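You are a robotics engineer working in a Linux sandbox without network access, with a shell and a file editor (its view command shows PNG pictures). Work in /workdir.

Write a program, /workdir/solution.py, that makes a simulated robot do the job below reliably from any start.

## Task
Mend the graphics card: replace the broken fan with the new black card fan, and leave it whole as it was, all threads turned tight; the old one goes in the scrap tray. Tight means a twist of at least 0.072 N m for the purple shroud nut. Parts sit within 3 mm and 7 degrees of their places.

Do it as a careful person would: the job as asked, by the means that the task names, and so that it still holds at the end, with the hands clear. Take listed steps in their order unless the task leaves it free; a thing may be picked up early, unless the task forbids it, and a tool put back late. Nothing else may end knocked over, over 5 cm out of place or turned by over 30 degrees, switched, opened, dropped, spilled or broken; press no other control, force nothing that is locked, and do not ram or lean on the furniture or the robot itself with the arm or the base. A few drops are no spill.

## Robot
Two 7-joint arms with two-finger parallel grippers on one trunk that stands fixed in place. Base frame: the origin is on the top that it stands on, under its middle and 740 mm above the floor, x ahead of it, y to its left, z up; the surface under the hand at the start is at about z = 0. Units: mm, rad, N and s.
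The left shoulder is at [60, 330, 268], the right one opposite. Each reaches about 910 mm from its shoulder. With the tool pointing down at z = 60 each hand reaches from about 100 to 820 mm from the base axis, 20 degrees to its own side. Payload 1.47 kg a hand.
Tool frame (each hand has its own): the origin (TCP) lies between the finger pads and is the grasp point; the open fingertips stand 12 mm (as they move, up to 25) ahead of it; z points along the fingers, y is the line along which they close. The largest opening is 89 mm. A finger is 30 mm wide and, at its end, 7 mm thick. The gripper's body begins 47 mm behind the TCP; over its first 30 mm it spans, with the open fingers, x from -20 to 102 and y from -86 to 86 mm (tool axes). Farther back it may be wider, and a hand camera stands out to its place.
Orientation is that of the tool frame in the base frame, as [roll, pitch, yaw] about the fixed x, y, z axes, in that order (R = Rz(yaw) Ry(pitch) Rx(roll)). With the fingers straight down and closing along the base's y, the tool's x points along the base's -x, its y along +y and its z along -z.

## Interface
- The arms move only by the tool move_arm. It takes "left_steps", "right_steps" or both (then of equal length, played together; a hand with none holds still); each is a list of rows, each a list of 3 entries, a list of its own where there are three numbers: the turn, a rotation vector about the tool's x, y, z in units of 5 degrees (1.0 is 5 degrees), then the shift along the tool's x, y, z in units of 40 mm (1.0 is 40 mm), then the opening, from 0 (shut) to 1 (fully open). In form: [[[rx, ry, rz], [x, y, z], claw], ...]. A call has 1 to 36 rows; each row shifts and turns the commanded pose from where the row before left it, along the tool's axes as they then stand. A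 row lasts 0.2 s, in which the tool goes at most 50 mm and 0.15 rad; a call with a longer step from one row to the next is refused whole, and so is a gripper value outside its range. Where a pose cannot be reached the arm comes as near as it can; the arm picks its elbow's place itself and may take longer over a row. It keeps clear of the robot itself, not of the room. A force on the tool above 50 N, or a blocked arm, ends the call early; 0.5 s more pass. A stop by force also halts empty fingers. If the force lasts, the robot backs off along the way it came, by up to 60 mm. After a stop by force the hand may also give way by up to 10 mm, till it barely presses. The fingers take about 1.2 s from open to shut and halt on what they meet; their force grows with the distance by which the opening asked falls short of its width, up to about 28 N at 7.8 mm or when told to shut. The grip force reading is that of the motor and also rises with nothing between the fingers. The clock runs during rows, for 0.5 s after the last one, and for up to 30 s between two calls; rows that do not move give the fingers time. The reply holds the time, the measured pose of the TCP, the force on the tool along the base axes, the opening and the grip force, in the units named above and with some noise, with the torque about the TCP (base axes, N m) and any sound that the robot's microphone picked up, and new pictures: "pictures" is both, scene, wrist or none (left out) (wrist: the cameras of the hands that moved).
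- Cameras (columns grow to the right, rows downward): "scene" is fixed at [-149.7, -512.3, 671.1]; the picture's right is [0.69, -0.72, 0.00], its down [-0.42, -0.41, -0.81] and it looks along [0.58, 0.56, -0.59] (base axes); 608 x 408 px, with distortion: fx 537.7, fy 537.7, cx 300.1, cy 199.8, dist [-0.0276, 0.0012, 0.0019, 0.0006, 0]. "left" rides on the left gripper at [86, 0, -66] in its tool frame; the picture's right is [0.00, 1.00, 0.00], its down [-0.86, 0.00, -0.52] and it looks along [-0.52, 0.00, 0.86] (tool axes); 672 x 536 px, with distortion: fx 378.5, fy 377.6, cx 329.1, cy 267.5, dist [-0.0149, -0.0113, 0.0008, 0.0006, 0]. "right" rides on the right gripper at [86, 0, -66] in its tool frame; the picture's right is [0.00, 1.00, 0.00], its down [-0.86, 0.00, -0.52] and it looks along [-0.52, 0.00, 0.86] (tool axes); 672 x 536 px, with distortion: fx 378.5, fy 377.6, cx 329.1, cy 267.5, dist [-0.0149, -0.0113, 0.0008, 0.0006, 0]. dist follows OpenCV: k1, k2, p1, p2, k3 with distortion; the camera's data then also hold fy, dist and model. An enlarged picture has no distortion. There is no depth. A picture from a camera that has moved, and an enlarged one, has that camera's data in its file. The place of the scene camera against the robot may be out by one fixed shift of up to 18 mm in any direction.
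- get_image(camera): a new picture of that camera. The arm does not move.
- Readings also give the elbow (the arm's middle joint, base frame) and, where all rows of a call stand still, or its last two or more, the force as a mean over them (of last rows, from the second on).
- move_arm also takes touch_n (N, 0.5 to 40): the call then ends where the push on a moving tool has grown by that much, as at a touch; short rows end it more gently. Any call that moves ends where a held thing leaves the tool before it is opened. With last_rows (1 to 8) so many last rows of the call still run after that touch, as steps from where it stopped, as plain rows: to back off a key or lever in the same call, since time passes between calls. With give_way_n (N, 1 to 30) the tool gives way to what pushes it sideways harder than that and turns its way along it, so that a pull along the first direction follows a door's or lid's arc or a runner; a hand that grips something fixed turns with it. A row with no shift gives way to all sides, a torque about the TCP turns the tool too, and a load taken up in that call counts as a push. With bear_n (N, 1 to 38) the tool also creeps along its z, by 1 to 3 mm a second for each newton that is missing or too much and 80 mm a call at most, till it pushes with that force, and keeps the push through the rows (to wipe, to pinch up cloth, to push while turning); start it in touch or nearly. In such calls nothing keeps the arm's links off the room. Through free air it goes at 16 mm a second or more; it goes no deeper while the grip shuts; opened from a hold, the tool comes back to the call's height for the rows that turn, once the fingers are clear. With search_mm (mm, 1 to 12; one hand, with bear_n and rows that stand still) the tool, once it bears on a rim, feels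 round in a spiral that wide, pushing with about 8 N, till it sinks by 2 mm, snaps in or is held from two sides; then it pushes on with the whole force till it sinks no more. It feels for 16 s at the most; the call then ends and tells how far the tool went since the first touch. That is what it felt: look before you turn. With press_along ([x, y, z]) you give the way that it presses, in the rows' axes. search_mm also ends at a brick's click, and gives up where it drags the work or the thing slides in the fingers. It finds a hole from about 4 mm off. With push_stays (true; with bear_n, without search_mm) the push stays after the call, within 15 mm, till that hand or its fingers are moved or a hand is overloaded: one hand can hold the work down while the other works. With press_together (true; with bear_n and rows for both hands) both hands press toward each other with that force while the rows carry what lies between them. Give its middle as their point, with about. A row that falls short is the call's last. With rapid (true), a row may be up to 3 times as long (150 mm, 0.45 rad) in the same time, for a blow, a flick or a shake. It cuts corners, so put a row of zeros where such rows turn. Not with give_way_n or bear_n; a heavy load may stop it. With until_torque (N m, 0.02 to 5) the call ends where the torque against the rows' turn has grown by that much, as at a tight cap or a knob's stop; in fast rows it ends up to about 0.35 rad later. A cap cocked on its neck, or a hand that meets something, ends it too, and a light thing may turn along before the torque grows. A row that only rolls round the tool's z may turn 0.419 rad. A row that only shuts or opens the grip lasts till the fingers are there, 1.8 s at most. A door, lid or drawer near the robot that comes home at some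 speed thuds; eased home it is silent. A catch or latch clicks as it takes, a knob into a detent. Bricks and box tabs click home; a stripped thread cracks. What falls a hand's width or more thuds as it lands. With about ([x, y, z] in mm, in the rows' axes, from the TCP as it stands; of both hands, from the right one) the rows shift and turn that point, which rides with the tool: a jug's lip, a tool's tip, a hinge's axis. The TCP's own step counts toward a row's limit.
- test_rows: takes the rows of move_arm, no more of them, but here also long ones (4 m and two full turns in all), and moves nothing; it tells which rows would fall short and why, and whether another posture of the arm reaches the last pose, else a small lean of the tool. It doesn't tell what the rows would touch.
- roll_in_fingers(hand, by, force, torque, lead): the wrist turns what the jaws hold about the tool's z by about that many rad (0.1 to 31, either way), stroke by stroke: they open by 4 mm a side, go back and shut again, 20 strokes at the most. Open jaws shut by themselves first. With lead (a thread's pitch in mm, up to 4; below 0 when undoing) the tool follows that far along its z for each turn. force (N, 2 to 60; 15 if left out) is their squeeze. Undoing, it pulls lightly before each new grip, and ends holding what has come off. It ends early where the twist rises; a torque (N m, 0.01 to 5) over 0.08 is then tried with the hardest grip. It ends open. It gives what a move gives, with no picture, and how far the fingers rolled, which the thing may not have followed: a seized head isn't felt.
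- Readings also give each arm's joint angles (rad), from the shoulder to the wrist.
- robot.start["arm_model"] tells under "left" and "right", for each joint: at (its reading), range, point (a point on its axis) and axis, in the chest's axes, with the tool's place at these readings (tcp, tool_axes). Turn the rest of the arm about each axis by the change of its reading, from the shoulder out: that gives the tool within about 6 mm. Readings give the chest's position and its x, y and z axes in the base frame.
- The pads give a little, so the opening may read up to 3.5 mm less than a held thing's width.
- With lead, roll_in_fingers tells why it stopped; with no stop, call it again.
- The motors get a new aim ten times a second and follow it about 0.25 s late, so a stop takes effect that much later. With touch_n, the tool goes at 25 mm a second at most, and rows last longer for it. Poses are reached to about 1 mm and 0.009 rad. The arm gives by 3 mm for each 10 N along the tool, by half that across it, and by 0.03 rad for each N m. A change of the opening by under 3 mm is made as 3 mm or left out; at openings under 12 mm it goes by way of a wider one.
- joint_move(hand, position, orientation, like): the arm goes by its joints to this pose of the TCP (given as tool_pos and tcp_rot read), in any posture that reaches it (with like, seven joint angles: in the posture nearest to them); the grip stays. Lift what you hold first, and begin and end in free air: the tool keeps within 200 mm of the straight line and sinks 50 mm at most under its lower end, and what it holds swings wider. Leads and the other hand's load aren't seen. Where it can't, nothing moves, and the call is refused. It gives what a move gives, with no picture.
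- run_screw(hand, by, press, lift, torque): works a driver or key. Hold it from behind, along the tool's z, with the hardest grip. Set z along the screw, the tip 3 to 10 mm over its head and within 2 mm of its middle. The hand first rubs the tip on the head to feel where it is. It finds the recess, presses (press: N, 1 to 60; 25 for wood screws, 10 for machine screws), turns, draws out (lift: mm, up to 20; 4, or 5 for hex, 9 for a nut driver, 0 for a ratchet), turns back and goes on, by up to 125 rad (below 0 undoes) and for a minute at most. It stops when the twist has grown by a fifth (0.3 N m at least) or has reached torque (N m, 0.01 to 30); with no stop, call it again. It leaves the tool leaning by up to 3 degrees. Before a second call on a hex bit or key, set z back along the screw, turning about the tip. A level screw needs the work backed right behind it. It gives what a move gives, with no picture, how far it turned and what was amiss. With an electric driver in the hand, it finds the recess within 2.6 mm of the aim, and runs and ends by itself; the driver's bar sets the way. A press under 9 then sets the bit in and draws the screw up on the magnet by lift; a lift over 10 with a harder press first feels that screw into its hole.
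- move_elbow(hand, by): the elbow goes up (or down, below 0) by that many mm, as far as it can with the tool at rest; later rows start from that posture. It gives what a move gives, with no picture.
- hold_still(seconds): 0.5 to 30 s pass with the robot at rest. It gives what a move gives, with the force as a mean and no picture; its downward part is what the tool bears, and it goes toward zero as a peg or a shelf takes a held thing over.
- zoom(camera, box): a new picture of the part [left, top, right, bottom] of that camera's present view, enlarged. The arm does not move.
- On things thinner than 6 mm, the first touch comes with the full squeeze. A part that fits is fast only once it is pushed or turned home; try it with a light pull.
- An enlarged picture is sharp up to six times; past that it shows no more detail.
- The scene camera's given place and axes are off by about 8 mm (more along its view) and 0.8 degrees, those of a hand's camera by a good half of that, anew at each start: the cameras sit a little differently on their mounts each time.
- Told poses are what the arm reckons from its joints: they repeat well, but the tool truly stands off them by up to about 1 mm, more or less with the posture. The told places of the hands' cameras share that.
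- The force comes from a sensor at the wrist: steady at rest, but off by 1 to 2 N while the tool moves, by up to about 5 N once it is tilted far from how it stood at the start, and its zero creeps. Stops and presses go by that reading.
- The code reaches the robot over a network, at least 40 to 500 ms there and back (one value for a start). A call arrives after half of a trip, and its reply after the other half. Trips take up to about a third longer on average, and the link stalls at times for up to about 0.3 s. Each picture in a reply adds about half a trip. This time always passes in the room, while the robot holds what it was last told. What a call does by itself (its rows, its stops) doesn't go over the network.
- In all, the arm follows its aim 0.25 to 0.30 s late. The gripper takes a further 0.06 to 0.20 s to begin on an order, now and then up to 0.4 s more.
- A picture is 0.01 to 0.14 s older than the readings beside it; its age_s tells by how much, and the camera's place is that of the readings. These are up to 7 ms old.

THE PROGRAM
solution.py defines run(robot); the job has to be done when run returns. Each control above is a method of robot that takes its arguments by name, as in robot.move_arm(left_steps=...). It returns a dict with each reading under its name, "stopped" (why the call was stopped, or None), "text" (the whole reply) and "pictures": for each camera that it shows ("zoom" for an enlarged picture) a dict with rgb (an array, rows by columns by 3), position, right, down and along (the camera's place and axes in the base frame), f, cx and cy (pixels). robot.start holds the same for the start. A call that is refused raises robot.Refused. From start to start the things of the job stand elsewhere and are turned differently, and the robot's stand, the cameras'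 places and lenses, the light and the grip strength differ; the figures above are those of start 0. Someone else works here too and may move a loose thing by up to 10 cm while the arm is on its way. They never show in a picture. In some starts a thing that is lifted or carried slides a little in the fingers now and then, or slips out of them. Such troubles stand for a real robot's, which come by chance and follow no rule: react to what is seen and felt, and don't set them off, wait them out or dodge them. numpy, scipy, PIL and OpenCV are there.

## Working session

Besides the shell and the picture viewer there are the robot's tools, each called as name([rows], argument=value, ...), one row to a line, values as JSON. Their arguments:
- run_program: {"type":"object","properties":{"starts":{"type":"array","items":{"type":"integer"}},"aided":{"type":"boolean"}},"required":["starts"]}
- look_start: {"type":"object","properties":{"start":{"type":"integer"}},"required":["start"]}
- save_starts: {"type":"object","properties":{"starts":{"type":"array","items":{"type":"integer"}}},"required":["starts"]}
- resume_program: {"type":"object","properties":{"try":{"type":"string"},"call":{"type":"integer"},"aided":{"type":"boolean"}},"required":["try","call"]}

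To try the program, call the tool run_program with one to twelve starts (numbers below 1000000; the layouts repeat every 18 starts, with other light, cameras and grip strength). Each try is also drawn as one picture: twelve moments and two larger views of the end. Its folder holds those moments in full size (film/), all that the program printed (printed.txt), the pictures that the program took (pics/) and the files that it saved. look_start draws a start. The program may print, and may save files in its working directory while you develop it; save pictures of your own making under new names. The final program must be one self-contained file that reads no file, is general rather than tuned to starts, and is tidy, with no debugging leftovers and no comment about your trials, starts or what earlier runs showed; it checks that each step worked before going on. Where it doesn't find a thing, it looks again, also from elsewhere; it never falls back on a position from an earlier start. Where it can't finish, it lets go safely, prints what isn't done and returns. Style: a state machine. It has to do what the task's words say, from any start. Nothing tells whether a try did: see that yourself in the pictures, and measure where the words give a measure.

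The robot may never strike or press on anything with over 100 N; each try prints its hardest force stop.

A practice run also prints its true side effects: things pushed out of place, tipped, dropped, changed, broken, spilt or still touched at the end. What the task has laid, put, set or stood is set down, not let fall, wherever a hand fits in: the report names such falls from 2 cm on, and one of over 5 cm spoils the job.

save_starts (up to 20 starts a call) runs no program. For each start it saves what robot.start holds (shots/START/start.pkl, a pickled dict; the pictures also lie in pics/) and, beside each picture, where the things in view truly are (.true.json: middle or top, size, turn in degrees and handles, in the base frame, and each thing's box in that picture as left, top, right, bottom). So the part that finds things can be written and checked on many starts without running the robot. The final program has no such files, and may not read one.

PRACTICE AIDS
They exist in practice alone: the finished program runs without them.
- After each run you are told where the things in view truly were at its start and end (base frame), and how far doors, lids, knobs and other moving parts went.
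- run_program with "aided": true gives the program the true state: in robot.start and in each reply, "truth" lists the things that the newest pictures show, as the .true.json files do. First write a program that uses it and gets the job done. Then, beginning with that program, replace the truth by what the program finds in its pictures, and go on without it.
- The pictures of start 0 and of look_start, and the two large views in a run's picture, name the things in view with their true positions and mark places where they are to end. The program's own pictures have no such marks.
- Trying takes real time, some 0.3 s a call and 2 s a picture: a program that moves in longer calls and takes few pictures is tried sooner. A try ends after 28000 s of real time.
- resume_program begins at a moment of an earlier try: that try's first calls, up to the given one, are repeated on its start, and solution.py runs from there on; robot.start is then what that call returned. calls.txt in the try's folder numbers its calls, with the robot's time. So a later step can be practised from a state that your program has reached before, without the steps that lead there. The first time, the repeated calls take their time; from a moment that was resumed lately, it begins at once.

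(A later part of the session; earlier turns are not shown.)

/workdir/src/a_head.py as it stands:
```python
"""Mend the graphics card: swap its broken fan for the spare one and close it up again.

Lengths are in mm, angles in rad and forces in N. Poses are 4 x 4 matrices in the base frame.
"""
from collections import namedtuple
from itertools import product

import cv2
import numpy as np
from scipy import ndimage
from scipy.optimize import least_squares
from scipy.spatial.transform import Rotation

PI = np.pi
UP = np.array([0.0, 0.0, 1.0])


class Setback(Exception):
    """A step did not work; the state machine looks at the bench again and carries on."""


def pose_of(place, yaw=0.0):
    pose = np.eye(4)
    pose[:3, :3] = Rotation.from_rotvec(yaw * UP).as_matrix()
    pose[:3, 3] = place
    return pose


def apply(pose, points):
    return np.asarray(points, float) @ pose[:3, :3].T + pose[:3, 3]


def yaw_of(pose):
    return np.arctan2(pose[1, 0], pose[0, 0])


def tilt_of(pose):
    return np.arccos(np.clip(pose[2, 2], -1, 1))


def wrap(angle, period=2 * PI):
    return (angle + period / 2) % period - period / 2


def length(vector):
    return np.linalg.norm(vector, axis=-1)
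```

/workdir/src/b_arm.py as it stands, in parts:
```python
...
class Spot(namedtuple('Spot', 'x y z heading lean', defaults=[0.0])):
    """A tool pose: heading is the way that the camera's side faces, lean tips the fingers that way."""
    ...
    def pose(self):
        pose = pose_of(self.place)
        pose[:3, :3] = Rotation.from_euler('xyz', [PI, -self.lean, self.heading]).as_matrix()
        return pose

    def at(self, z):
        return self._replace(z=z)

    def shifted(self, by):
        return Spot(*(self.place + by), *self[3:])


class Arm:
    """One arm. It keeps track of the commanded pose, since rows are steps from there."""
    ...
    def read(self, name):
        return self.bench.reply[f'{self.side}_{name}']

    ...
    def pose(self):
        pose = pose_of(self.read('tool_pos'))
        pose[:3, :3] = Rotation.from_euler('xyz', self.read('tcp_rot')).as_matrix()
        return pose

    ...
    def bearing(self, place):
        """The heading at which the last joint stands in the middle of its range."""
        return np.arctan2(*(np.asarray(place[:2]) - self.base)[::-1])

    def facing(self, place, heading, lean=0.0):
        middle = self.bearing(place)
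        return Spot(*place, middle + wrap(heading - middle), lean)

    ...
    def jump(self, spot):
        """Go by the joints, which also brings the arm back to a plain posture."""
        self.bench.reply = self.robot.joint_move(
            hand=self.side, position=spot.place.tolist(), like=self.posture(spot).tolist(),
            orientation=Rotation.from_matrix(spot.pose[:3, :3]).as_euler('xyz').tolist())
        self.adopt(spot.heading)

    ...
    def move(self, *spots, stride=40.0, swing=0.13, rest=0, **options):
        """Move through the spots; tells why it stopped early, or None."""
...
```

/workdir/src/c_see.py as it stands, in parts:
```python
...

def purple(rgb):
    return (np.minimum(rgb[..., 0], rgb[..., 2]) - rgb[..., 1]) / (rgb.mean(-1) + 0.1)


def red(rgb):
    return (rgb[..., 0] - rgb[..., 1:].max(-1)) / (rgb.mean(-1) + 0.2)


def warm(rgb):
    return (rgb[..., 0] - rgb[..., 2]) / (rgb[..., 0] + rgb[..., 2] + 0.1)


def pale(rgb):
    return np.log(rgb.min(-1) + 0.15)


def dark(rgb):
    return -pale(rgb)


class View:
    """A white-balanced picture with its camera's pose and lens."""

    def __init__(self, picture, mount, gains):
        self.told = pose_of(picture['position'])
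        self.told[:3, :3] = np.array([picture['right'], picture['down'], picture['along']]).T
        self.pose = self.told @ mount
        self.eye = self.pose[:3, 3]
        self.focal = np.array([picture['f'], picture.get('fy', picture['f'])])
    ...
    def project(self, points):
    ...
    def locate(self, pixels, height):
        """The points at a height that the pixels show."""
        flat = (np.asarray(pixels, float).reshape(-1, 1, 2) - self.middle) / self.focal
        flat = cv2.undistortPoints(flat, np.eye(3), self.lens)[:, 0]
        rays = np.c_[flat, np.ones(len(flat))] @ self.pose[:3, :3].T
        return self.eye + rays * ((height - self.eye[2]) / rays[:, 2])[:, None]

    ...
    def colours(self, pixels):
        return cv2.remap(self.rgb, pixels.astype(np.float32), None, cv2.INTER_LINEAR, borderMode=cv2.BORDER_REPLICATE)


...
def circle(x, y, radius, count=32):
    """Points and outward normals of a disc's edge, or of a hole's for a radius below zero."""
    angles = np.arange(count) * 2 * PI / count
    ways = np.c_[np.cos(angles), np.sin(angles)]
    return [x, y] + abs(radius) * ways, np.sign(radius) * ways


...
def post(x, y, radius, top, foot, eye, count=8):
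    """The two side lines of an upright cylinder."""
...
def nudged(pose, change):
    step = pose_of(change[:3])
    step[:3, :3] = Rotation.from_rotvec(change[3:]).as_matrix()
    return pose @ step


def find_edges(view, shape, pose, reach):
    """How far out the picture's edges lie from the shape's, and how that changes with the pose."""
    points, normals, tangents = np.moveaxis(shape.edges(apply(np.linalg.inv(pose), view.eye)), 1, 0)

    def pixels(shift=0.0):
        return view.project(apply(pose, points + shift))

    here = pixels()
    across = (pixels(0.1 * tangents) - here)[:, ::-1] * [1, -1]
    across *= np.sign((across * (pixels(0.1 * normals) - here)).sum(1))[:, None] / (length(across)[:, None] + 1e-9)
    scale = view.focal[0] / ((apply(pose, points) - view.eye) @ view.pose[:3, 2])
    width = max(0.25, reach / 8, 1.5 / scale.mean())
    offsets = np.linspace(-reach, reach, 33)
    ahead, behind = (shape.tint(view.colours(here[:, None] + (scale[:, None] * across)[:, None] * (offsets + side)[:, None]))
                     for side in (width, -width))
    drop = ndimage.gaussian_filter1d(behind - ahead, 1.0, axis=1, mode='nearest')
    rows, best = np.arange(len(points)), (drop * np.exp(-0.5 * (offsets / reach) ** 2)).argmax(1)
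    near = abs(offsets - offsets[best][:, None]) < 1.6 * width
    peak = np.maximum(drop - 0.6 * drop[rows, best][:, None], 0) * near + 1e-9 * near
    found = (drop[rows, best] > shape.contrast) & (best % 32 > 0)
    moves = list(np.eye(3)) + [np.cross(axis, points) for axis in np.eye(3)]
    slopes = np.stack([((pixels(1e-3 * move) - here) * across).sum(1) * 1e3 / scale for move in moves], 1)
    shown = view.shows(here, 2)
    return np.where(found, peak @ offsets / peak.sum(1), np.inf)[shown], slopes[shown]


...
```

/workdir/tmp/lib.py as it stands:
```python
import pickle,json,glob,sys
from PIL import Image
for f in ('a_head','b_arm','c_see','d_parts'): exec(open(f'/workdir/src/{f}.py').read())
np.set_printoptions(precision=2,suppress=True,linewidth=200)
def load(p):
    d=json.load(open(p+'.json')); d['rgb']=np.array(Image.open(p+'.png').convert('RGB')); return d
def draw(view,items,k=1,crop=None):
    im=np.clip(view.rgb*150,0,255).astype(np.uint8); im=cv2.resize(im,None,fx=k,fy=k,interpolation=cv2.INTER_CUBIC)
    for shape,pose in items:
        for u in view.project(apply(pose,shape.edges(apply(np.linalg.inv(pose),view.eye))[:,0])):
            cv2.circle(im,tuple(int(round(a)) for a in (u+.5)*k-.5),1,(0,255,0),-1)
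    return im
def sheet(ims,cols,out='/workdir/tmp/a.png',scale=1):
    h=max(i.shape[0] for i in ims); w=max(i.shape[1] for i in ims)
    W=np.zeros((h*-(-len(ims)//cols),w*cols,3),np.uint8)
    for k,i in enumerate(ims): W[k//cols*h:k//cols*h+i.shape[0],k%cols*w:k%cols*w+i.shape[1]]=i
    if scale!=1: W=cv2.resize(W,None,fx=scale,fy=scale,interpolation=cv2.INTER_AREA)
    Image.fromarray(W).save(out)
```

View /workdir/tmp/a.png

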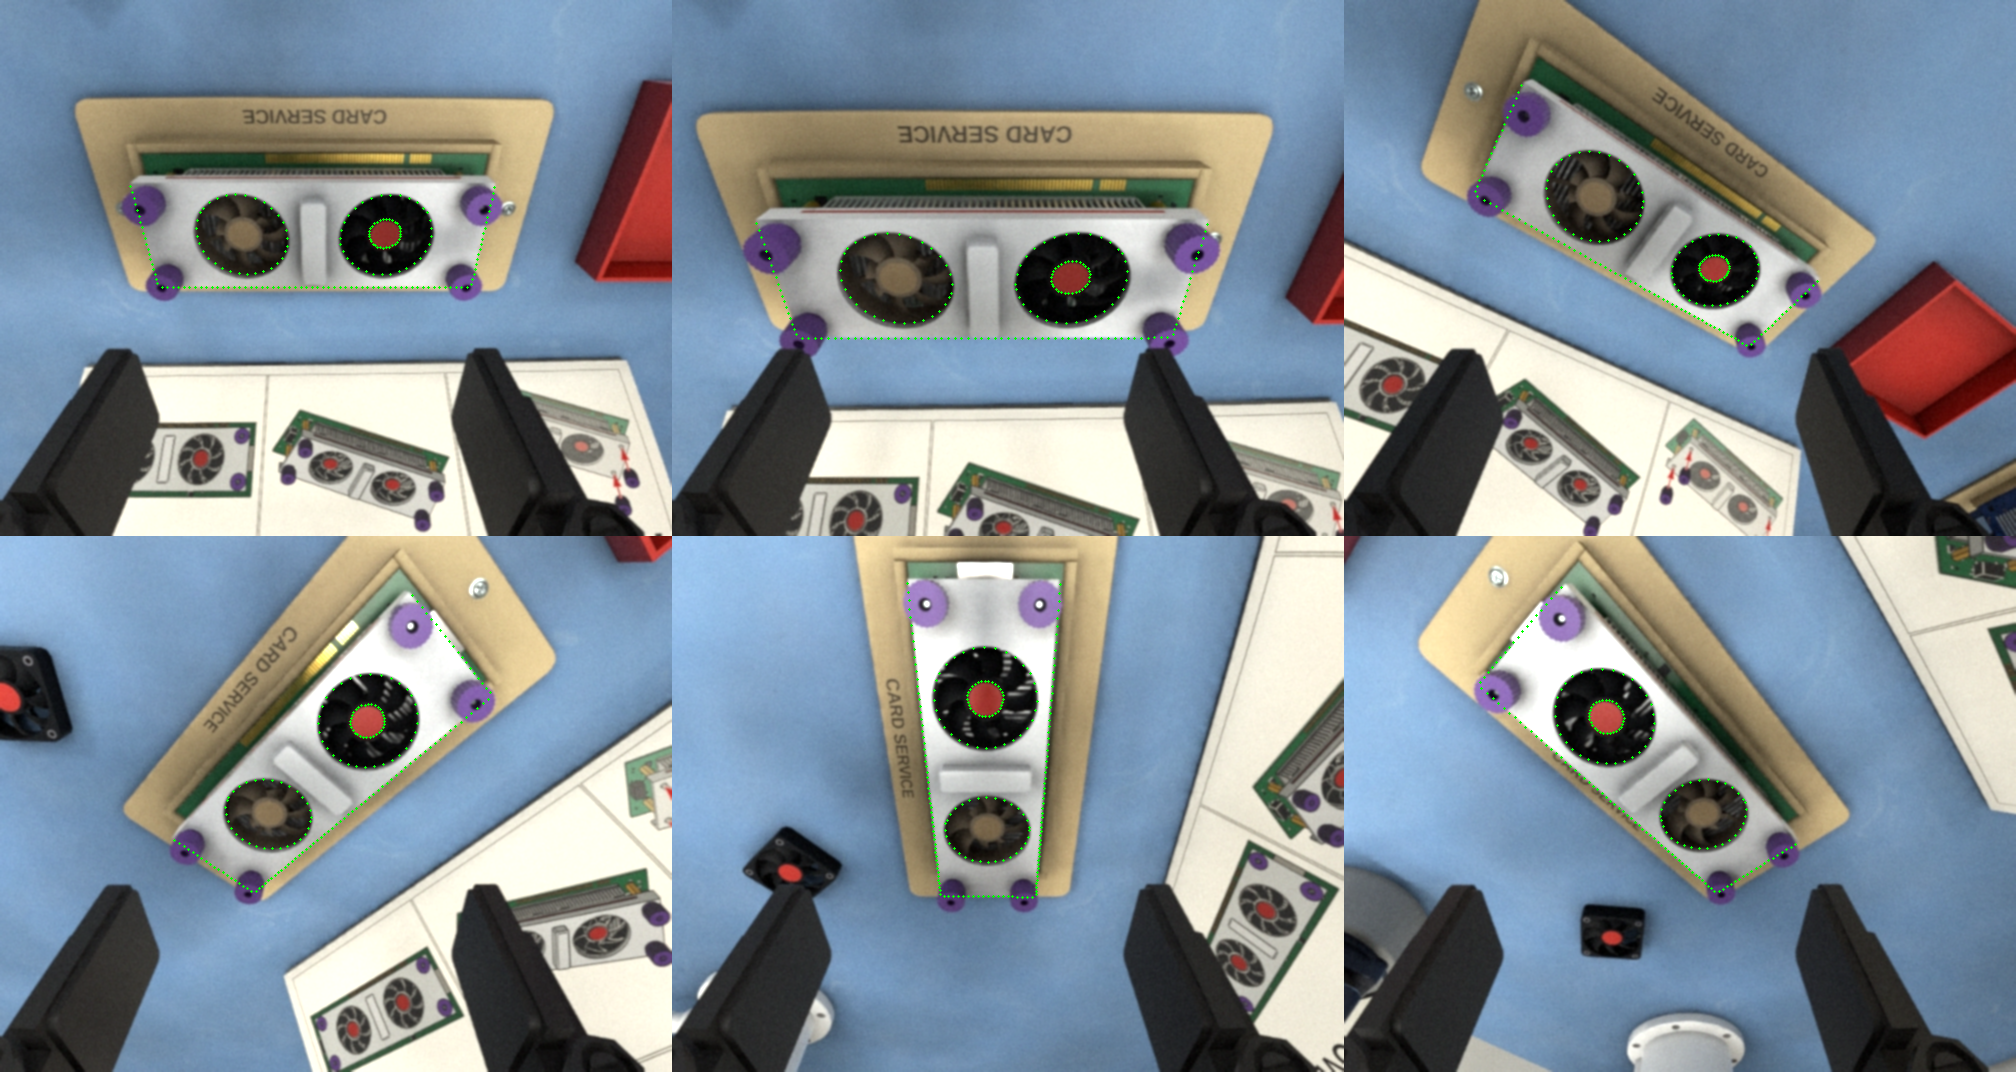

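```bash
cd /workdir; python3 - <<'EOF'
import re
s=open('src/c_see.py').read()
a=s.index('def purple'); b=s.index('class View')
s=s[:a]+'''def purple(rgb):
    return np.minimum(rgb[..., 0], rgb[..., 2]) - rgb[..., 1]


def red(rgb):
    return rgb[..., 0] - rgb[..., 1:].max(-1)


def warm(rgb):
    return rgb[..., 0] - rgb[..., 2]


def pale(rgb):
    return rgb.min(-1)


def dark(rgb):
    return -pale(rgb)


def share(tint, rgb):
    """A tint's strength, whatever the light."""
    return tint(rgb) / (rgb.mean(-1) + 0.15)


'''+s[b:]
s=s.replace('''    ahead, behind = (shape.tint(view.colours(here[:, None] + (scale[:, None] * across)[:, None] * (offsets + side)[:, None]))
                     for side in (width, -width))
    drop = ndimage.gaussian_filter1d(behind - ahead, 1.0, axis=1, mode='nearest')
''','''    ahead, behind = (view.colours(here[:, None] + (scale[:, None] * across)[:, None] * (offsets + side)[:, None])
                     for side in (width, -width))
    light = (ahead + behind).mean((1, 2))[:, None] / 2 + 0.15
    drop = ndimage.gaussian_filter1d((shape.tint(behind) - shape.tint(ahead)) / light, 1.0, axis=1, mode='nearest')
''')
open('src/c_see.py','w').write(s)
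EOF
cat > dev/e_cal.py <<'EOF'
import pickle
class Bench: pass
def run(robot):
    b=Bench(); b.robot=robot; b.reply=robot.start
    R=Arm(b,'right'); L=Arm(b,'left')
    for a in (R,L): a.move(a.spot.at(400))
    L.jump(L.facing([280,520,400],0.7)); R.jump(R.facing([300,-150,400],PI,0.54))
    r=robot.get_image(camera='right'); T={}; lens=r['pictures']['right']; data=[('survey',R.pose,lens)]
    for t in r['truth']:
        if 'centre' in t: T[t['name'],t['centre'][2]<10]=t
    C=np.array(T['twin fan card',False]['centre'],float)*[1,1,0]; H=C+[0,36,41]
    MOUNT=np.eye(4); MOUNT[:3,:3]=np.array([[0,1,0],[-.857,0,-.515],[-.515,0,.857]]).T; MOUNT[:3,3]=[86,0,-66]
    def zoom(tag,P,half):
        d=apply(np.linalg.inv(R.pose@MOUNT),P); u=np.array([lens['cx'],lens['cy']])+lens['f']*d[:2]/d[2]; h=half*lens['f']/d[2]*np.array([1.25,1])
        box=np.r_[np.maximum(u-h,0),np.minimum(u+h,[672,536])].round().astype(int).tolist()
        data.append((tag,R.pose,robot.zoom(camera='right',box=box)['pictures']['zoom']))
    m=R.bearing(H); R.move(Spot(H[0],H[1],250,m-2.4))
    for dh,dx,dy,z,lean in ((-2.4,0,0,190,0),(-2.4,0,0,95,0),(-2.4,0,70,110,0),(-1.6,0,0,95,0),(-.8,0,-70,110,0),(-.8,0,0,95,0),(-.8,80,0,130,0),(0,0,0,95,0),(.8,0,0,190,0),(.8,0,0,95,0),(.8,0,70,110,0),(1.6,0,0,95,0),(2.4,0,-70,110,0),(2.4,0,0,95,0),(2.4,80,0,130,0),(2.4,0,0,110,.5),(2.4,0,0,130,-.4),(1.2,0,0,130,-.4),(1.2,0,0,110,.5)):
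        s=Spot(H[0],H[1],z,m+dh,lean); s=s.shifted(-s.pose[:3,:2]@[dx,dy])
        R.move(s,rest=1); zoom('hub',H,22)
        if lean or (z==95 and dh in(-2.4,-.8,.8,2.4)): zoom('nut',C+[-21,76,52],22)
    R.move(R.spot.at(200)._replace(lean=0))
    pickle.dump((C,data),open('data.pkl','wb'))
EOF
cat src/a_head.py src/b_arm.py dev/e_cal.py > solution.py
```

```text
(no output)
```

run_program(starts=[0,21,23,28], aided=true)

```text
start 0: the program ran to its end; ended at 63 s after 54 calls; force stops 0; side effects: none; picture: runs/014_start0/film.png
truly, at the start (base frame, mm): black card fan middle [330.0, -64.0, 36.0], turned -90.0 degrees; black card fan middle [430.0, -196.0, 6.0], turned 92.0 degrees; white fan shroud middle [330.0, -100.0, 45.0], turned -90.0 degrees; purple shroud nut middle [309.0, -24.0, 52.0], turned -90.0 degrees; purple shroud nut middle [351.0, -24.0, 52.0], turned -90.0 degrees; purple shroud nut middle [309.0, -176.0, 52.0], turned -90.0 degrees; purple shroud nut middle [351.0, -176.0, 52.0], turned -90.0 degrees; broken fan middle [330.0, -136.0, 36.0], turned -90.0 degrees; scrap tray top [315.0, 130.0, 4.0], turned -90.0 degrees; scrap tray middle [315.0, 130.0, 12.0], turned -90.0 degrees; twin fan card middle [330.0, -100.0, 34.0], turned -90.0 degrees; graphics card leaflet middle [610.0, -208.0, 133.0], turned -95.0 degrees; blue controller card middle [390.0, 363.0, 36.0], turned -90.0 degrees; yellow backup module middle [280.0, 345.0, 20.0], turned -90.0 degrees
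truly, at the end (base frame, mm): black card fan middle [330.0, -64.0, 36.0], turned -90.0 degrees; black card fan middle [430.0, -196.0, 6.0], turned 92.0 degrees; white fan shroud middle [330.0, -100.0, 45.0], turned -90.0 degrees; purple shroud nut middle [309.0, -24.0, 52.0], turned -90.0 degrees; purple shroud nut middle [351.0, -24.0, 52.0], turned -90.0 degrees; purple shroud nut middle [309.0, -176.0, 52.0], turned -90.0 degrees; purple shroud nut middle [351.0, -176.0, 52.0], turned -90.0 degrees; broken fan middle [330.0, -136.0, 36.0], turned -90.0 degrees; scrap tray top [315.0, 130.0, 4.0], turned -90.0 degrees; twin fan card middle [330.0, -100.0, 34.0], turned -90.0 degrees; scrap tray middle [315.0, 130.0, 12.0], turned -90.0 degrees; graphics card leaflet middle [610.0, -208.0, 133.0], turned -95.0 degrees; white air filter middle [365.0, 460.0, 35.0], turned -90.0 degrees; black cage fan middle [290.0, 490.0, 22.0], turned -90.0 degrees; black cage fan middle [235.0, 490.0, 22.0], turned -90.0 degrees; black cage fan middle [290.0, 415.0, 22.0], turned -90.0 degrees

start 21: the program ran to its end; ended at 71 s after 53 calls; force stops 0; side effects: none; picture: runs/014_start21/film.png
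truly, at the start (base frame, mm): black card fan middle [180.0, -14.0, 36.0], turned -90.0 degrees; black card fan middle [293.0, 58.0, 6.0], turned -49.0 degrees; white fan shroud middle [180.0, -50.0, 45.0], turned -90.0 degrees; purple shroud nut middle [159.0, 26.0, 52.0], turned -90.0 degrees; purple shroud nut middle [201.0, 26.0, 52.0], turned -90.0 degrees; purple shroud nut middle [159.0, -126.0, 52.0], turned -90.0 degrees; purple shroud nut middle [201.0, -126.0, 52.0], turned -90.0 degrees; broken fan middle [180.0, -86.0, 36.0], turned -90.0 degrees; scrap tray top [165.0, 180.0, 4.0], turned -90.0 degrees; graphics card leaflet middle [450.0, 9.0, 133.0], turned -88.0 degrees; twin fan card middle [180.0, -50.0, 34.0], turned -90.0 degrees; scrap tray middle [165.0, 180.0, 12.0], turned -90.0 degrees; blue controller card middle [240.0, 413.0, 36.0], turned -90.0 degrees
truly, at the end (base frame, mm): black card fan middle [180.0, -14.0, 36.0], turned -90.0 degrees; black card fan middle [293.0, 58.0, 6.0], turned -49.0 degrees; white fan shroud middle [180.0, -50.0, 45.0], turned -90.0 degrees; purple shroud nut middle [159.0, 26.0, 52.0], turned -90.0 degrees; purple shroud nut middle [201.0, 26.0, 52.0], turned -90.0 degrees; purple shroud nut middle [159.0, -126.0, 52.0], turned -90.0 degrees; purple shroud nut middle [201.0, -126.0, 52.0], turned -90.0 degrees; broken fan middle [180.0, -86.0, 36.0], turned -90.0 degrees; scrap tray top [165.0, 180.0, 4.0], turned -90.0 degrees; twin fan card middle [180.0, -50.0, 34.0], turned -90.0 degrees; scrap tray middle [165.0, 180.0, 12.0], turned -90.0 degrees; graphics card leaflet middle [450.0, 9.0, 133.0], turned -88.0 degrees; white air filter middle [265.0, 510.0, 35.0], turned -90.0 degrees; white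 air filter middle [215.0, 510.0, 35.0], turned -90.0 degrees; blue controller card middle [240.0, 413.0, 36.0], turned -90.0 degrees; black cage fan middle [140.0, 540.0, 22.0], turned -90.0 degrees

start 23: the program ran to its end; ended at 78 s after 53 calls; force stops 0; side effects: none; picture: runs/014_start23/film.png
truly, at the start (base frame, mm): black card fan middle [230.0, -64.0, 36.0], turned -90.0 degrees; black card fan middle [178.0, -392.0, 6.0], turned -167.0 degrees; white fan shroud middle [230.0, -100.0, 45.0], turned -90.0 degrees; purple shroud nut middle [209.0, -24.0, 52.0], turned -90.0 degrees; purple shroud nut middle [251.0, -24.0, 52.0], turned -90.0 degrees; purple shroud nut middle [209.0, -176.0, 52.0], turned -90.0 degrees; purple shroud nut middle [251.0, -176.0, 52.0], turned -90.0 degrees; broken fan middle [230.0, -136.0, 36.0], turned -90.0 degrees; scrap tray top [215.0, 130.0, 4.0], turned -90.0 degrees; graphics card leaflet middle [493.0, -184.0, 133.0], turned -91.0 degrees; twin fan card middle [230.0, -100.0, 34.0], turned -90.0 degrees; scrap tray middle [215.0, 130.0, 12.0], turned -90.0 degrees
truly, at the end (base frame, mm): black card fan middle [230.0, -64.0, 36.0], turned -90.0 degrees; black card fan middle [178.0, -392.0, 6.0], turned -167.0 degrees; white fan shroud middle [230.0, -100.0, 45.0], turned -90.0 degrees; purple shroud nut middle [209.0, -24.0, 52.0], turned -90.0 degrees; purple shroud nut middle [251.0, -24.0, 52.0], turned -90.0 degrees; purple shroud nut middle [209.0, -176.0, 52.0], turned -90.0 degrees; purple shroud nut middle [251.0, -176.0, 52.0], turned -90.0 degrees; broken fan middle [230.0, -136.0, 36.0], turned -90.0 degrees; twin fan card middle [230.0, -100.0, 34.0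], turned -90.0 degrees; scrap tray middle [215.0, 130.0, 12.0], turned -90.0 degrees; graphics card leaflet middle [493.0, -184.0, 133.0], turned -91.0 degrees; blue controller card middle [290.0, 363.0, 36.0], turned -90.0 degrees

start 28: the program crashed; ended at 10 s after 5 calls; force stops 0; side effects: none; picture: runs/014_start28/film.png
truly, at the start (base frame, mm): black card fan middle [330.0, 36.0, 36.0], turned -90.0 degrees; black card fan middle [430.0, 67.0, 6.0], turned 147.0 degrees; white fan shroud middle [330.0, 0.0, 45.0], turned -90.0 degrees; purple shroud nut middle [309.0, 76.0, 52.0], turned -90.0 degrees; purple shroud nut middle [351.0, 76.0, 52.0], turned -90.0 degrees; purple shroud nut middle [309.0, -76.0, 52.0], turned -90.0 degrees; purple shroud nut middle [351.0, -76.0, 52.0], turned -90.0 degrees; broken fan middle [330.0, -36.0, 36.0], turned -90.0 degrees; scrap tray top [315.0, 230.0, 4.0], turned -90.0 degrees; scrap tray middle [315.0, 230.0, 12.0], turned -90.0 degrees; graphics card leaflet middle [579.0, 28.0, 133.0], turned -91.0 degrees; blue controller card middle [390.0, 463.0, 36.0], turned -90.0 degrees; twin fan card middle [330.0, 0.0, 34.0], turned -90.0 degrees; yellow backup module middle [280.0, 445.0, 20.0], turned -90.0 degrees; black cage fan middle [290.0, 515.0, 22.0], turned -90.0 degrees; white air filter middle [415.0, 560.0, 35.0], turned -90.0 degrees
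truly, at the end (base frame, mm): black card fan middle [330.0, 36.0, 36.0], turned -90.0 degrees; black card fan middle [430.0, 67.0, 6.0], turned 147.0 degrees; white fan shroud middle [330.0, 0.0, 45.0], turned -90.0 degrees; purple shroud nut middle [309.0, 76.0, 52.0], turned -90.0 degrees; purple shroud nut middle [351.0, 76.0, 52.0], turned -90.0 degrees; purple shroud nut middle [309.0, -76.0, 52.0], turned -90.0 degrees; purple shroud nut middle [351.0, -76.0, 52.0], turned -90.0 degrees; broken fan middle [330.0, -36.0, 36.0], turned -90.0 degrees; scrap tray top [315.0, 230.0, 4.0], turned -90.0 degrees; white air filter middle [365.0, 560.0, 35.0], turned -90.0 degrees; black cage fan middle [290.0, 515.0, 22.0], turned -90.0 degrees; blue controller card middle [390.0, 463.0, 36.0], turned -90.0 degrees; black cage fan middle [235.0, 515.0, 22.0], turned -90.0 degrees; black cage fan middle [290.0, 590.0, 22.0], turned -90.0 degrees; yellow backup module middle [280.0, 445.0, 20.0], turned -90.0 degrees; black cage fan middle [235.0, 590.0, 22.0], turned -90.0 degrees
Traceback (most recent call last):
  File "solution.py", line 215, in run
    C=np.array(T['twin fan card',False]['centre'],float)*[1,1,0]; H=C+[0,36,41]
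               ~^^^^^^^^^^^^^^^^^^^^^^^
KeyError: ('twin fan card', False)
```

```bash
cd /workdir; cat > tmp/t2.py <<'EOF'
exec(open('tmp/lib.py').read())
def spot_hub(v,guess):
    m=(share(red,v.rgb)>.35).astype(np.uint8); n,lab,st,cen=cv2.connectedComponentsWithStats(m)
    k=1+st[1:,4].argmax(); p=v.locate(cen[k],42-HUB_DEPTH)[0]
    f=fit([v],HUB,pose_of([p[0],p[1],42]),np.array([3,3,0,0,0,0]),2)
    return v.project(apply(f.pose,[0,0,-HUB_DEPTH])),f
def solve(obs,H,zfree=False):
    def res(x):
        M=nudged(np.eye(4),x[:6]); P=H+[x[6],x[7],x[8]*zfree]; out=[]
        for v,u in obs:
            v.pose=v.told@M; v.eye=v.pose[:3,3]
            out.append((v.project(P)-u)*((P-v.eye)@v.pose[:3,2])/v.focal[0])
        return np.r_[np.concatenate(out),x[:3]/5*.1,x[3:6]/.01*.1,x[8]*1e-3]
    r=least_squares(res,np.zeros(9),x_scale=[1,1,1,.01,.01,.01,1,1,1]); return r.x,r.fun[:-7].reshape(-1,2)
if __name__=='__main__':
  mounts={}
  for s in (0,21,23):
    C,data=pickle.load(open(f'runs/014_start{s}/data.pkl','rb'))
    gains=TABLE_COLOUR/np.median(data[0][2]['rgb'][:330].reshape(-1,3),0)
    obs=[]
    for tag,T,p in data:
        if tag=='hub':
            v=View(p,np.eye(4),gains); u,f=spot_hub(v,None); obs.append((v,u))
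    H=C+[0,36,41.2]
    x,r=solve(obs,H,True); print(s,'all',x[:3],x[3:6]*100,x[6:],'rms',r.std().round(3)); print(r.T)
    mounts[s]=(nudged(np.eye(4),x[:6]),gains,x[6:])
    x,r=solve(obs[:15],H); print(s,'vert',x[:3],x[3:6]*100,x[6:],'rms',r.std().round(3))
    x,r=solve([obs[i] for i in(0,1,4,5,8,9,10,13,14)],H); print(s,'sub',x[:3],x[3:6]*100,x[6:],'rms',r.std().round(3))
  pickle.dump(mounts,open('tmp/mounts.pkl','wb'))
EOF
python3 tmp/t2.py
```

```text
0 all [-3.59  1.99  8.78] [ 1.22  0.11 -0.56] [ 0.04  0.19 -0.02] rms 0.106
[[ 0.07 -0.24 -0.04  0.17 -0.    0.03  0.03  0.1  -0.08 -0.01 -0.05 -0.11  0.09 -0.04 -0.03  0.13  0.03 -0.01 -0.03]
 [ 0.09  0.2  -0.01 -0.04 -0.03 -0.01 -0.16  0.11  0.09  0.11 -0.03  0.23 -0.03  0.05  0.08 -0.1  -0.15 -0.2  -0.18]]
0 vert [-3.62  2.03  8.75] [ 1.21  0.12 -0.54] [0.01 0.23 0.  ] rms 0.091
0 sub [-3.72  2.02  8.8 ] [ 1.2   0.16 -0.54] [0.02 0.18 0.  ] rms 0.074
21 all [ -0.67  -6.36 -13.18] [-0.14 -0.01  0.82] [-0.72 -0.6  -1.27] rms 0.307
[[-0.21 -0.01  0.29  0.42 -0.16 -0.47 -0.17 -0.1  -0.19  1.01  0.61 -0.54  0.37 -0.4   0.19 -0.23  0.18 -0.27 -0.33]
 [-0.11 -0.03  0.08 -0.21  0.33  0.04  0.21 -0.25 -0.07 -0.29  0.03  0.2  -0.23 -0.06  0.28 -0.22  0.    0.05  0.27]]
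21 vert [ -0.65  -5.69 -14.26] [-0.13  0.01  0.76] [-0.74 -0.65  0.  ] rms 0.322
21 sub [ -0.28  -5.6  -14.51] [-0.1  -0.2   0.63] [-0.89 -0.74  0.  ] rms 0.303
23 all [0.77 0.47 6.9 ] [-0.48  0.46 -0.25] [-0.17  0.32  0.2 ] rms 0.134
[[ 0.07 -0.1   0.01 -0.07  0.25 -0.12 -0.07 -0.1  -0.09 -0.17 -0.12  0.06 -0.17  0.18  0.07  0.1   0.14  0.14 -0.02]
 [-0.19  0.1  -0.01  0.03 -0.02 -0.12 -0.19  0.01  0.35  0.04  0.04  0.19  0.18  0.1   0.07 -0.17 -0.21 -0.11 -0.09]]
23 vert [0.69 0.39 7.05] [-0.49  0.5  -0.26] [-0.2   0.35  0.  ] rms 0.126
23 sub [0.75 0.4  7.3 ] [-0.47  0.46 -0.18] [-0.15  0.36  0.  ] rms 0.127
```

```bash
cd /workdir; cat > tmp/t3.py <<'EOF'
exec(open('tmp/lib.py').read())
for s in (21,23):
    C,data=pickle.load(open(f'runs/014_start{s}/data.pkl','rb'))
    for tag,T,p in data:
        if tag=='hub':
            v=View(p,np.eye(4),1); M=np.linalg.inv(T)@v.told
            print(s,T[:3,3],round(yaw_of(T),2),(T[2,:2]*100),M[:3,3],Rotation.from_matrix(M[:3,:3]).as_euler('xyz')*100,p['age_s'])
EOF
python3 tmp/t3.py; sed -n 1,12p runs/014_start21/calls.txt
```

```text
21 [179.2 -14.3 190.8] -1.19 [0.   0.36] [ 84.42  -0.14 -65.7 ] [-54.38  -0.14 156.88] 0.091
21 [179.4 -14.3  95.3] -1.19 [0.   0.16] [ 85.01  -0.14 -65.5 ] [-54.36   0.04 156.94] 0.092
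21 [244.3  12.  110.5] -1.19 [0.   0.36] [ 84.92   0.12 -65.3 ] [-54.37  -0.11 157.02] 0.109
21 [179.  -14.2  95.7] -0.39 [-0.2  -0.16] [ 84.53  -0.29 -64.97] [-54.36  -0.02 157.05] 0.089
21 [206.5 -78.6 110.5] 0.41 [0.2  0.16] [ 85.06  -0.04 -65.33] [-54.39   0.07 157.09] 0.116
21 [178.1 -13.2  95.6] 0.41 [-0.3  -0.16] [ 85.06   0.59 -65.26] [-54.24  -0.2  157.03] 0.103
21 [105.3 -45.8 130.9] 0.41 [-0.2  -0.36] [ 84.83  -0.1  -65.27] [-54.3    0.06 157.04] 0.109
21 [178.5 -13.5  96. ] 1.21 [-0.3  -0.16] [ 84.81  -0.01 -65.25] [-54.32  -0.02 157.02] 0.112
21 [179.1 -14.  190.7] 2.01 [ 0.5  -0.04] [ 84.75   0.11 -65.08] [-54.36   0.12 157.12] 0.086
21 [178.8 -14.   96.2] 2.01 [ 0.2  -0.16] [ 84.59  -0.06 -64.93] [-54.25  -0.08 157.01] 0.1
21 [115.5 -43.4 111. ] 2.01 [ 0.4  -0.16] [ 84.86   0.11 -65.06] [-54.48  -0.07 157.07] 0.095
21 [179.  -13.9  96.2] 2.81 [ 0.4  -0.36] [ 85.09   0.05 -65.06] [-54.4    0.   156.94] 0.105
21 [147.2  48.5 110.8] -2.67 [ 0.4  -0.06] [ 84.88  -0.33 -65.16] [-54.44   0.17 157.11] 0.109
21 [178.8 -14.4  96.1] -2.68 [0.4  0.16] [ 84.74   0.22 -65.06] [-54.42  -0.03 157.08] 0.116
21 [250.9  21.6 131.2] -2.68 [0.5  0.16] [ 85.03   0.44 -65.18] [-54.48  -0.01 157.06] 0.088
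21 [179.6 -13.8 111.3] -2.67 [48.21  0.4 ] [ 84.77  -0.21 -64.99] [-54.43   0.1  157.  ] 0.109
21 [179.1 -13.8 130.9] -2.67 [-38.76   0.04] [ 84.58  -0.24 -65.39] [-54.24  -0.01 156.96] 0.104
21 [178.9 -13.7 130.9] 2.41 [-38.76  -0.04] [ 84.57  -0.27 -65.28] [-54.23   0.12 156.91] 0.095
21 [179.4 -13.9 110.9] 2.41 [48.12 -0.14] [ 84.88   0.02 -65.32] [-54.4   -0.13 156.9 ] 0.107
23 [230.5 -65.5 190. ] -1.4 [ 0.2  -0.04] [ 85.36  -0.21 -66.63] [-54.55   0.02 156.98] 0.1
23 [230.5 -65.8  94.7] -1.4 [ 0.2  -0.04] [ 85.82   0.08 -66.83] [-54.51   0.02 157.02] 0.096
23 [299.4 -53.  109.7] -1.4 [0.2  0.16] [ 85.93  -0.3  -66.63] [-54.56  -0.16 157.12] 0.086
23 [230.7 -64.8  95.1] -0.59 [ 0.2  -0.16] [ 85.61   0.05 -66.63] [-54.48  -0.07 157.09] 0.075
23 [ 244.9 -133.   109.4] 0.21 [0.3  0.36] [ 85.58  -0.1  -66.94] [-54.29  -0.12 157.21] 0.074
23 [230.5 -64.4  94.5] 0.2 [0.2  0.56] [ 85.43   0.25 -66.83] [-54.18  -0.37 157.08] 0.093
23 [152.1 -81.1 129.8] 0.2 [0.5  0.36] [ 85.67  -0.08 -66.47] [-54.48  -0.15 157.1 ] 0.075
23 [230.6 -64.5  95. ] 1.0 [-0.2  -0.16] [ 85.73  -0.23 -66.97] [-54.24  -0.01 157.13] 0.074
23 [230.4 -64.4 189.7] 1.8 [-0.2  -0.36] [ 85.7    0.19 -66.67] [-54.17  -0.04 157.03] 0.083
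23 [230.  -64.9  95.4] 1.81 [-0.2  -0.16] [ 85.7    0.17 -66.67] [-54.09   0.07 157.07] 0.07
23 [162.4 -80.7 109.6] 1.81 [ 0.   -0.04] [ 85.86   0.15 -66.7 ] [-54.28   0.01 157.11] 0.078
23 [230.5 -64.6  94.9] 2.61 [ 0.   -0.16] [ 85.99  -0.21 -66.7 ] [-54.26   0.05 157.12] 0.08
23 [212.6   2.8 109.9] -2.88 [-0.2  -0.66] [ 85.9    0.1  -66.57] [-54.35   0.16 157.17] 0.089
23 [229.9 -64.6  94.9] -2.88 [-0.2  -0.56] [ 85.62  -0.5  -66.37] [-54.37   0.09 157.  ] 0.086
23 [308.9 -43.9 130.1] -2.88 [-0.2  -0.66] [ 86.34  -0.17 -66.47] [-54.4    0.18 157.04] 0.081
23 [230.7 -65.1 110.7] -2.88 [48.21 -0.49] [ 85.56  -0.21 -66.49] [-54.49   0.1  156.94] 0.098
23 [230.7 -65.2 129.9] -2.88 [-38.94  -0.15] [ 85.26   0.05 -66.99] [-54.18   0.21 157.1 ] 0.099
23 [230.8 -64.5 129.2] 2.2 [-39.68   0.15] [ 85.44  -0.38 -67.22] [-54.2    0.12 156.97] 0.078
23 [231.2 -65.  109.8] 2.2 [47.77  0.04] [ 86.12  -0.18 -66.66] [-54.27  -0.1  156.93] 0.082
1 1.3 s move_arm
2 2.7 s move_arm
3 6.5 s joint_move
4 13.8 s joint_move
5 14.0 s get_image
6 21.8 s move_arm
7 23.2 s move_arm
8 23.4 s zoom
9 25.1 s move_arm
10 25.4 s zoom
11 25.8 s zoom
12 27.9 s move_arm
```

```bash
cd /workdir; cat > tmp/t4.py <<'EOF'
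exec(open('tmp/lib.py').read())
mounts=pickle.load(open('tmp/mounts.pkl','rb')); ims=[]
for s in (0,23,21):
    C,data=pickle.load(open(f'runs/014_start{s}/data.pkl','rb'))
    print(s,'after jump',data[0][1][:3,3])
    M,gains,off=mounts[s]
    for tag,T,p in data:
        if tag=='nut':
            v=View(p,M,gains); P=C+[-21,76,58]+off
            f=fit([v],NUT,pose_of(P),np.array([3,3,0,0,0,0]),2)
            m,_=find_edges(v,NUT,f.pose,1.5); z=NUT.edges(apply(np.linalg.inv(f.pose),v.eye))[:32,0,2]
            print(s,f.pose[:3,3]-P,round(f.support,2),'top',np.median(m[:32][z==0]).round(2),'foot',np.median(m[:32][z<0]).round(2))
            if s==0: ims.append(draw(v,[(NUT,pose_of(P))]))
sheet(ims,4,scale=.7)
EOF
python3 tmp/t4.py
```

```text
0 after jump [ 299.7 -150.2  400.1]
0 [-0.18  0.54  0.  ] 0.55 top 0.02 foot inf
0 [-0.71  0.22  0.  ] 0.55 top 0.01 foot inf
0 [-0.11 -0.46 -0.  ] 0.6 top 0.01 foot 0.52
0 [ 0.64  0.35 -0.  ] 0.57 top 0.01 foot -0.8
0 [ 0.2   0.07 -0.  ] 0.62 top -0.02 foot inf
0 [ 0.52  0.36 -0.  ] 0.52 top 0.03 foot -0.64
0 [ 0.13 -0.44 -0.  ] 0.68 top 0.01 foot -0.72
0 [ 0.12 -0.24 -0.  ] 1.0 top 0.0 foot nan
23 after jump [ 299.7 -150.4  399.7]
23 [-0.29  0.39  0.  ] 0.55 top 0.01 foot inf
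23 [-0.63 -0.01 -0.  ] 0.57 top 0.01 foot inf
23 [-0.1 -0.5  0. ] 0.6 top -0.14 foot -0.31
23 [ 0.34 -0.06  0.  ] 0.57 top 0.01 foot -0.38
23 [0.22 0.2  0.  ] 0.6 top 0.0 foot inf
23 [0.53 0.62 0.  ] 0.55 top 0.03 foot -0.86
23 [ 0.09 -0.24 -0.  ] 0.68 top 0.02 foot -1.0
23 [ 0.06 -0.12  0.  ] 0.97 top 0.01 foot nan
21 after jump [ 300.  -150.3  399.8]
21 [ 0.54  0.19 -0.  ] 0.55 top 0.01 foot inf
21 [0.21 0.82 0.  ] 0.6 top 0.02 foot inf
21 [-0.6   0.21 -0.  ] 0.68 top -0.0 foot -0.59
21 [0.27 0.07 0.  ] 0.5 top -0.0 foot inf
21 [-0.36  0.15  0.  ] 0.65 top 0.0 foot inf
21 [ 0.44 -0.3   0.  ] 0.5 top 0.01 foot inf
21 [ 1.07 -0.94  0.  ] 0.62 top -0.93 foot -0.07
21 [-0.94  0.78 -0.  ] 0.91 top -0.03 foot -0.06
numpy/_core/fromnumeric.py:3860: RuntimeWarning: Mean of empty slice.
  return _methods._mean(a, axis=axis, dtype=dtype,
numpy/_core/_methods.py:144: RuntimeWarning: invalid value encountered in scalar divide
  ret = ret.dtype.type(ret / rcount)
```

View /workdir/tmp/a.png

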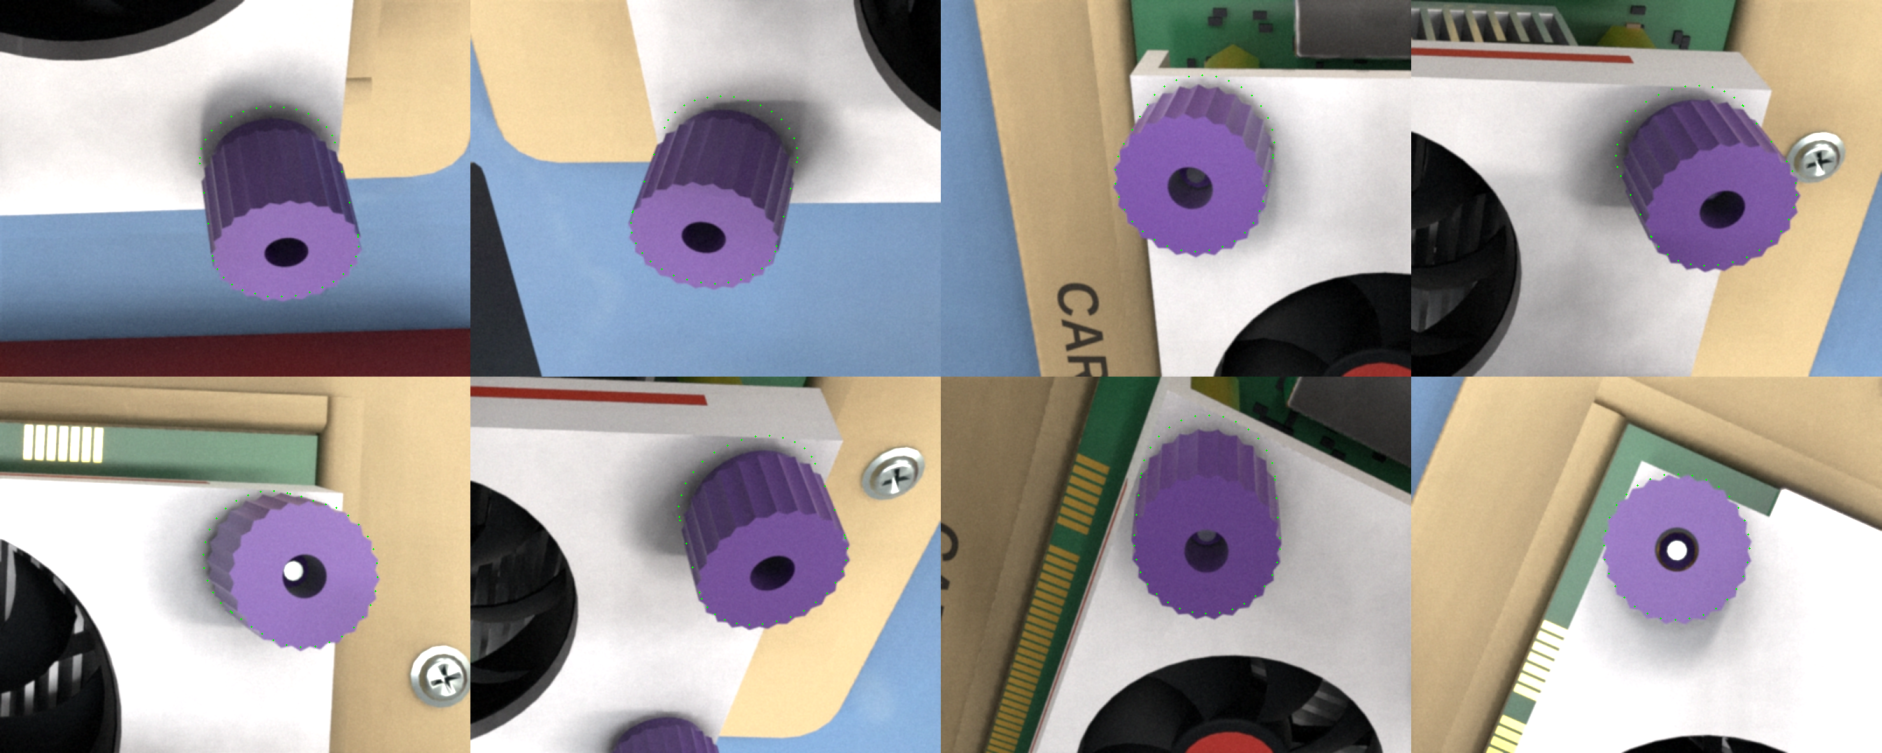

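```bash
cd /workdir; cat > tmp/t4.py <<'EOF'
exec(open('tmp/lib.py').read())
import warnings; warnings.simplefilter('ignore')
mounts=pickle.load(open('tmp/mounts.pkl','rb')); ims=[]
HOLE=Shape(lambda e: rim(circle(0,0,-2.35,24),0,0,e),purple,.05)
for s in (0,23,21):
    C,data=pickle.load(open(f'runs/014_start{s}/data.pkl','rb'))
    M,gains,off=mounts[s]; P=C+[-21,76,58]+off
    vs=[View(p,M,gains) for tag,T,p in data if tag=='nut']
    f=fit(vs,HOLE,pose_of(P),np.array([3,3,3,0,0,0]),1.5); print(s,f.pose[:3,3]-P,f.support)
    for v in vs:
        g=fit([v],HOLE,f.pose,np.array([1,1,0,0,0,0]),1.2)
        e=apply(np.linalg.inv(g.pose),v.eye); out=[]
        for sh in (HOLE.edges,lambda e:rim(circle(0,0,7.8),0,np.nan,e),lambda e:rim(circle(0,0,7.8),np.nan,-10,e),lambda e:rim(circle(0,0,7.0),np.nan,-13,e),lambda e:post(0,0,7.8,-1,-9,e)):
            if len(sh(e)):
                m,_=find_edges(v,Shape(sh,purple,.04),g.pose,1.2); k=np.isfinite(m); out.append(f'{np.median(m[k]):5.2f}({k.mean():.1f})')
        print('   ',(g.pose-f.pose)[:2,3],'view %2.0f'%np.degrees(np.arctan2(length(e[:2]),e[2])),*out)
EOF
python3 tmp/t4.py
```

```text
0 [ 0.07 -0.15  0.7 ] 1.0
    [-0.08 -0.08] view 51  0.04(1.0) -0.08(1.0)  0.56(0.9) -0.50(1.0)  0.11(1.0)
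    [-0.08  0.07] view 48  0.05(1.0) -0.04(1.0)  0.42(1.0) -0.44(1.0)  0.15(1.0)
    [ 0.06 -0.01] view 24  0.02(1.0) -0.04(1.0) -0.01(1.0)  0.07(0.9)  0.10(1.0)
    [0.11 0.1 ] view 37  0.05(1.0)  0.02(1.0)  0.18(1.0) -0.47(1.0)  0.25(1.0)
    [ 0.05 -0.08] view 19  0.03(1.0)  0.03(1.0) -0.08(1.0)  0.07(1.0)  0.03(1.0)
    [-0.05  0.09] view 42  0.05(1.0) -0.01(1.0)  0.18(1.0) -0.46(1.0)  0.21(1.0)
    [-0.1   0.05] view 28  0.03(1.0) -0.04(1.0)  0.03(1.0)  0.04(1.0)  0.20(1.0)
    [ 0.08 -0.12] view  1 -0.01(1.0) -0.04(1.0)
23 [ 0.02 -0.15  0.48] 1.0
    [-0.11 -0.09] view 53  0.02(1.0) -0.00(1.0)  0.19(0.8) -0.39(1.0)  0.20(1.0)
    [-0.14 -0.02] view 47  0.02(1.0)  0.01(1.0)  0.56(1.0) -0.41(1.0)  0.20(1.0)
    [0.12 0.12] view 22  0.01(1.0) -0.03(1.0)  0.01(1.0)  0.12(1.0)  0.15(1.0)
    [-0.04 -0.24] view 41  0.03(1.0)  0.03(1.0)  0.17(1.0) -0.45(1.0)  0.16(1.0)
    [0.2  0.06] view 21  0.01(1.0)  0.04(1.0) -0.04(1.0)  0.10(0.9)  0.08(1.0)
    [0.19 0.2 ] view 46  0.03(1.0)  0.07(1.0)  0.31(1.0) -0.39(1.0)  0.25(1.0)
    [-0.19  0.06] view 30  0.01(1.0) -0.03(1.0)  0.02(1.0) -0.20(1.0)  0.20(1.0)
    [ 0.03 -0.04] view  3 -0.03(1.0) -0.03(1.0)
21 [-0.13 -0.14  0.1 ] 0.59375
    [0.7  0.14] view 52  0.03(1.0)  0.03(1.0)  0.19(0.7) -0.30(1.0)  0.22(1.0)
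    [0.41 0.84] view 44  0.02(1.0) -0.00(1.0)  0.47(1.0) -0.39(0.9)  0.22(1.0)
    [-0.49  0.37] view 25  0.00(1.0) -0.03(1.0)  0.04(1.0)  0.19(1.0)  0.20(1.0)
    [0.22 0.03] view 43  0.04(1.0)  0.09(1.0)  0.30(1.0) -0.30(1.0)  0.25(1.0)
    [-0.23  0.01] view 22 -0.00(1.0)  0.16(1.0)  0.08(1.0)  0.17(1.0)  0.22(1.0)
    [ 0.49 -0.27] view 50  0.02(1.0)  0.01(1.0)  0.14(0.8) -0.35(1.0)  0.21(1.0)
    [-0.12 -0.09] view 37  0.03(1.0) -0.07(1.0)  0.18(1.0) -0.47(1.0)  0.18(1.0)
    [-0.92  0.84] view  6  0.02(1.0)  0.03(1.0) -0.08(1.0)  0.42(1.0)
```

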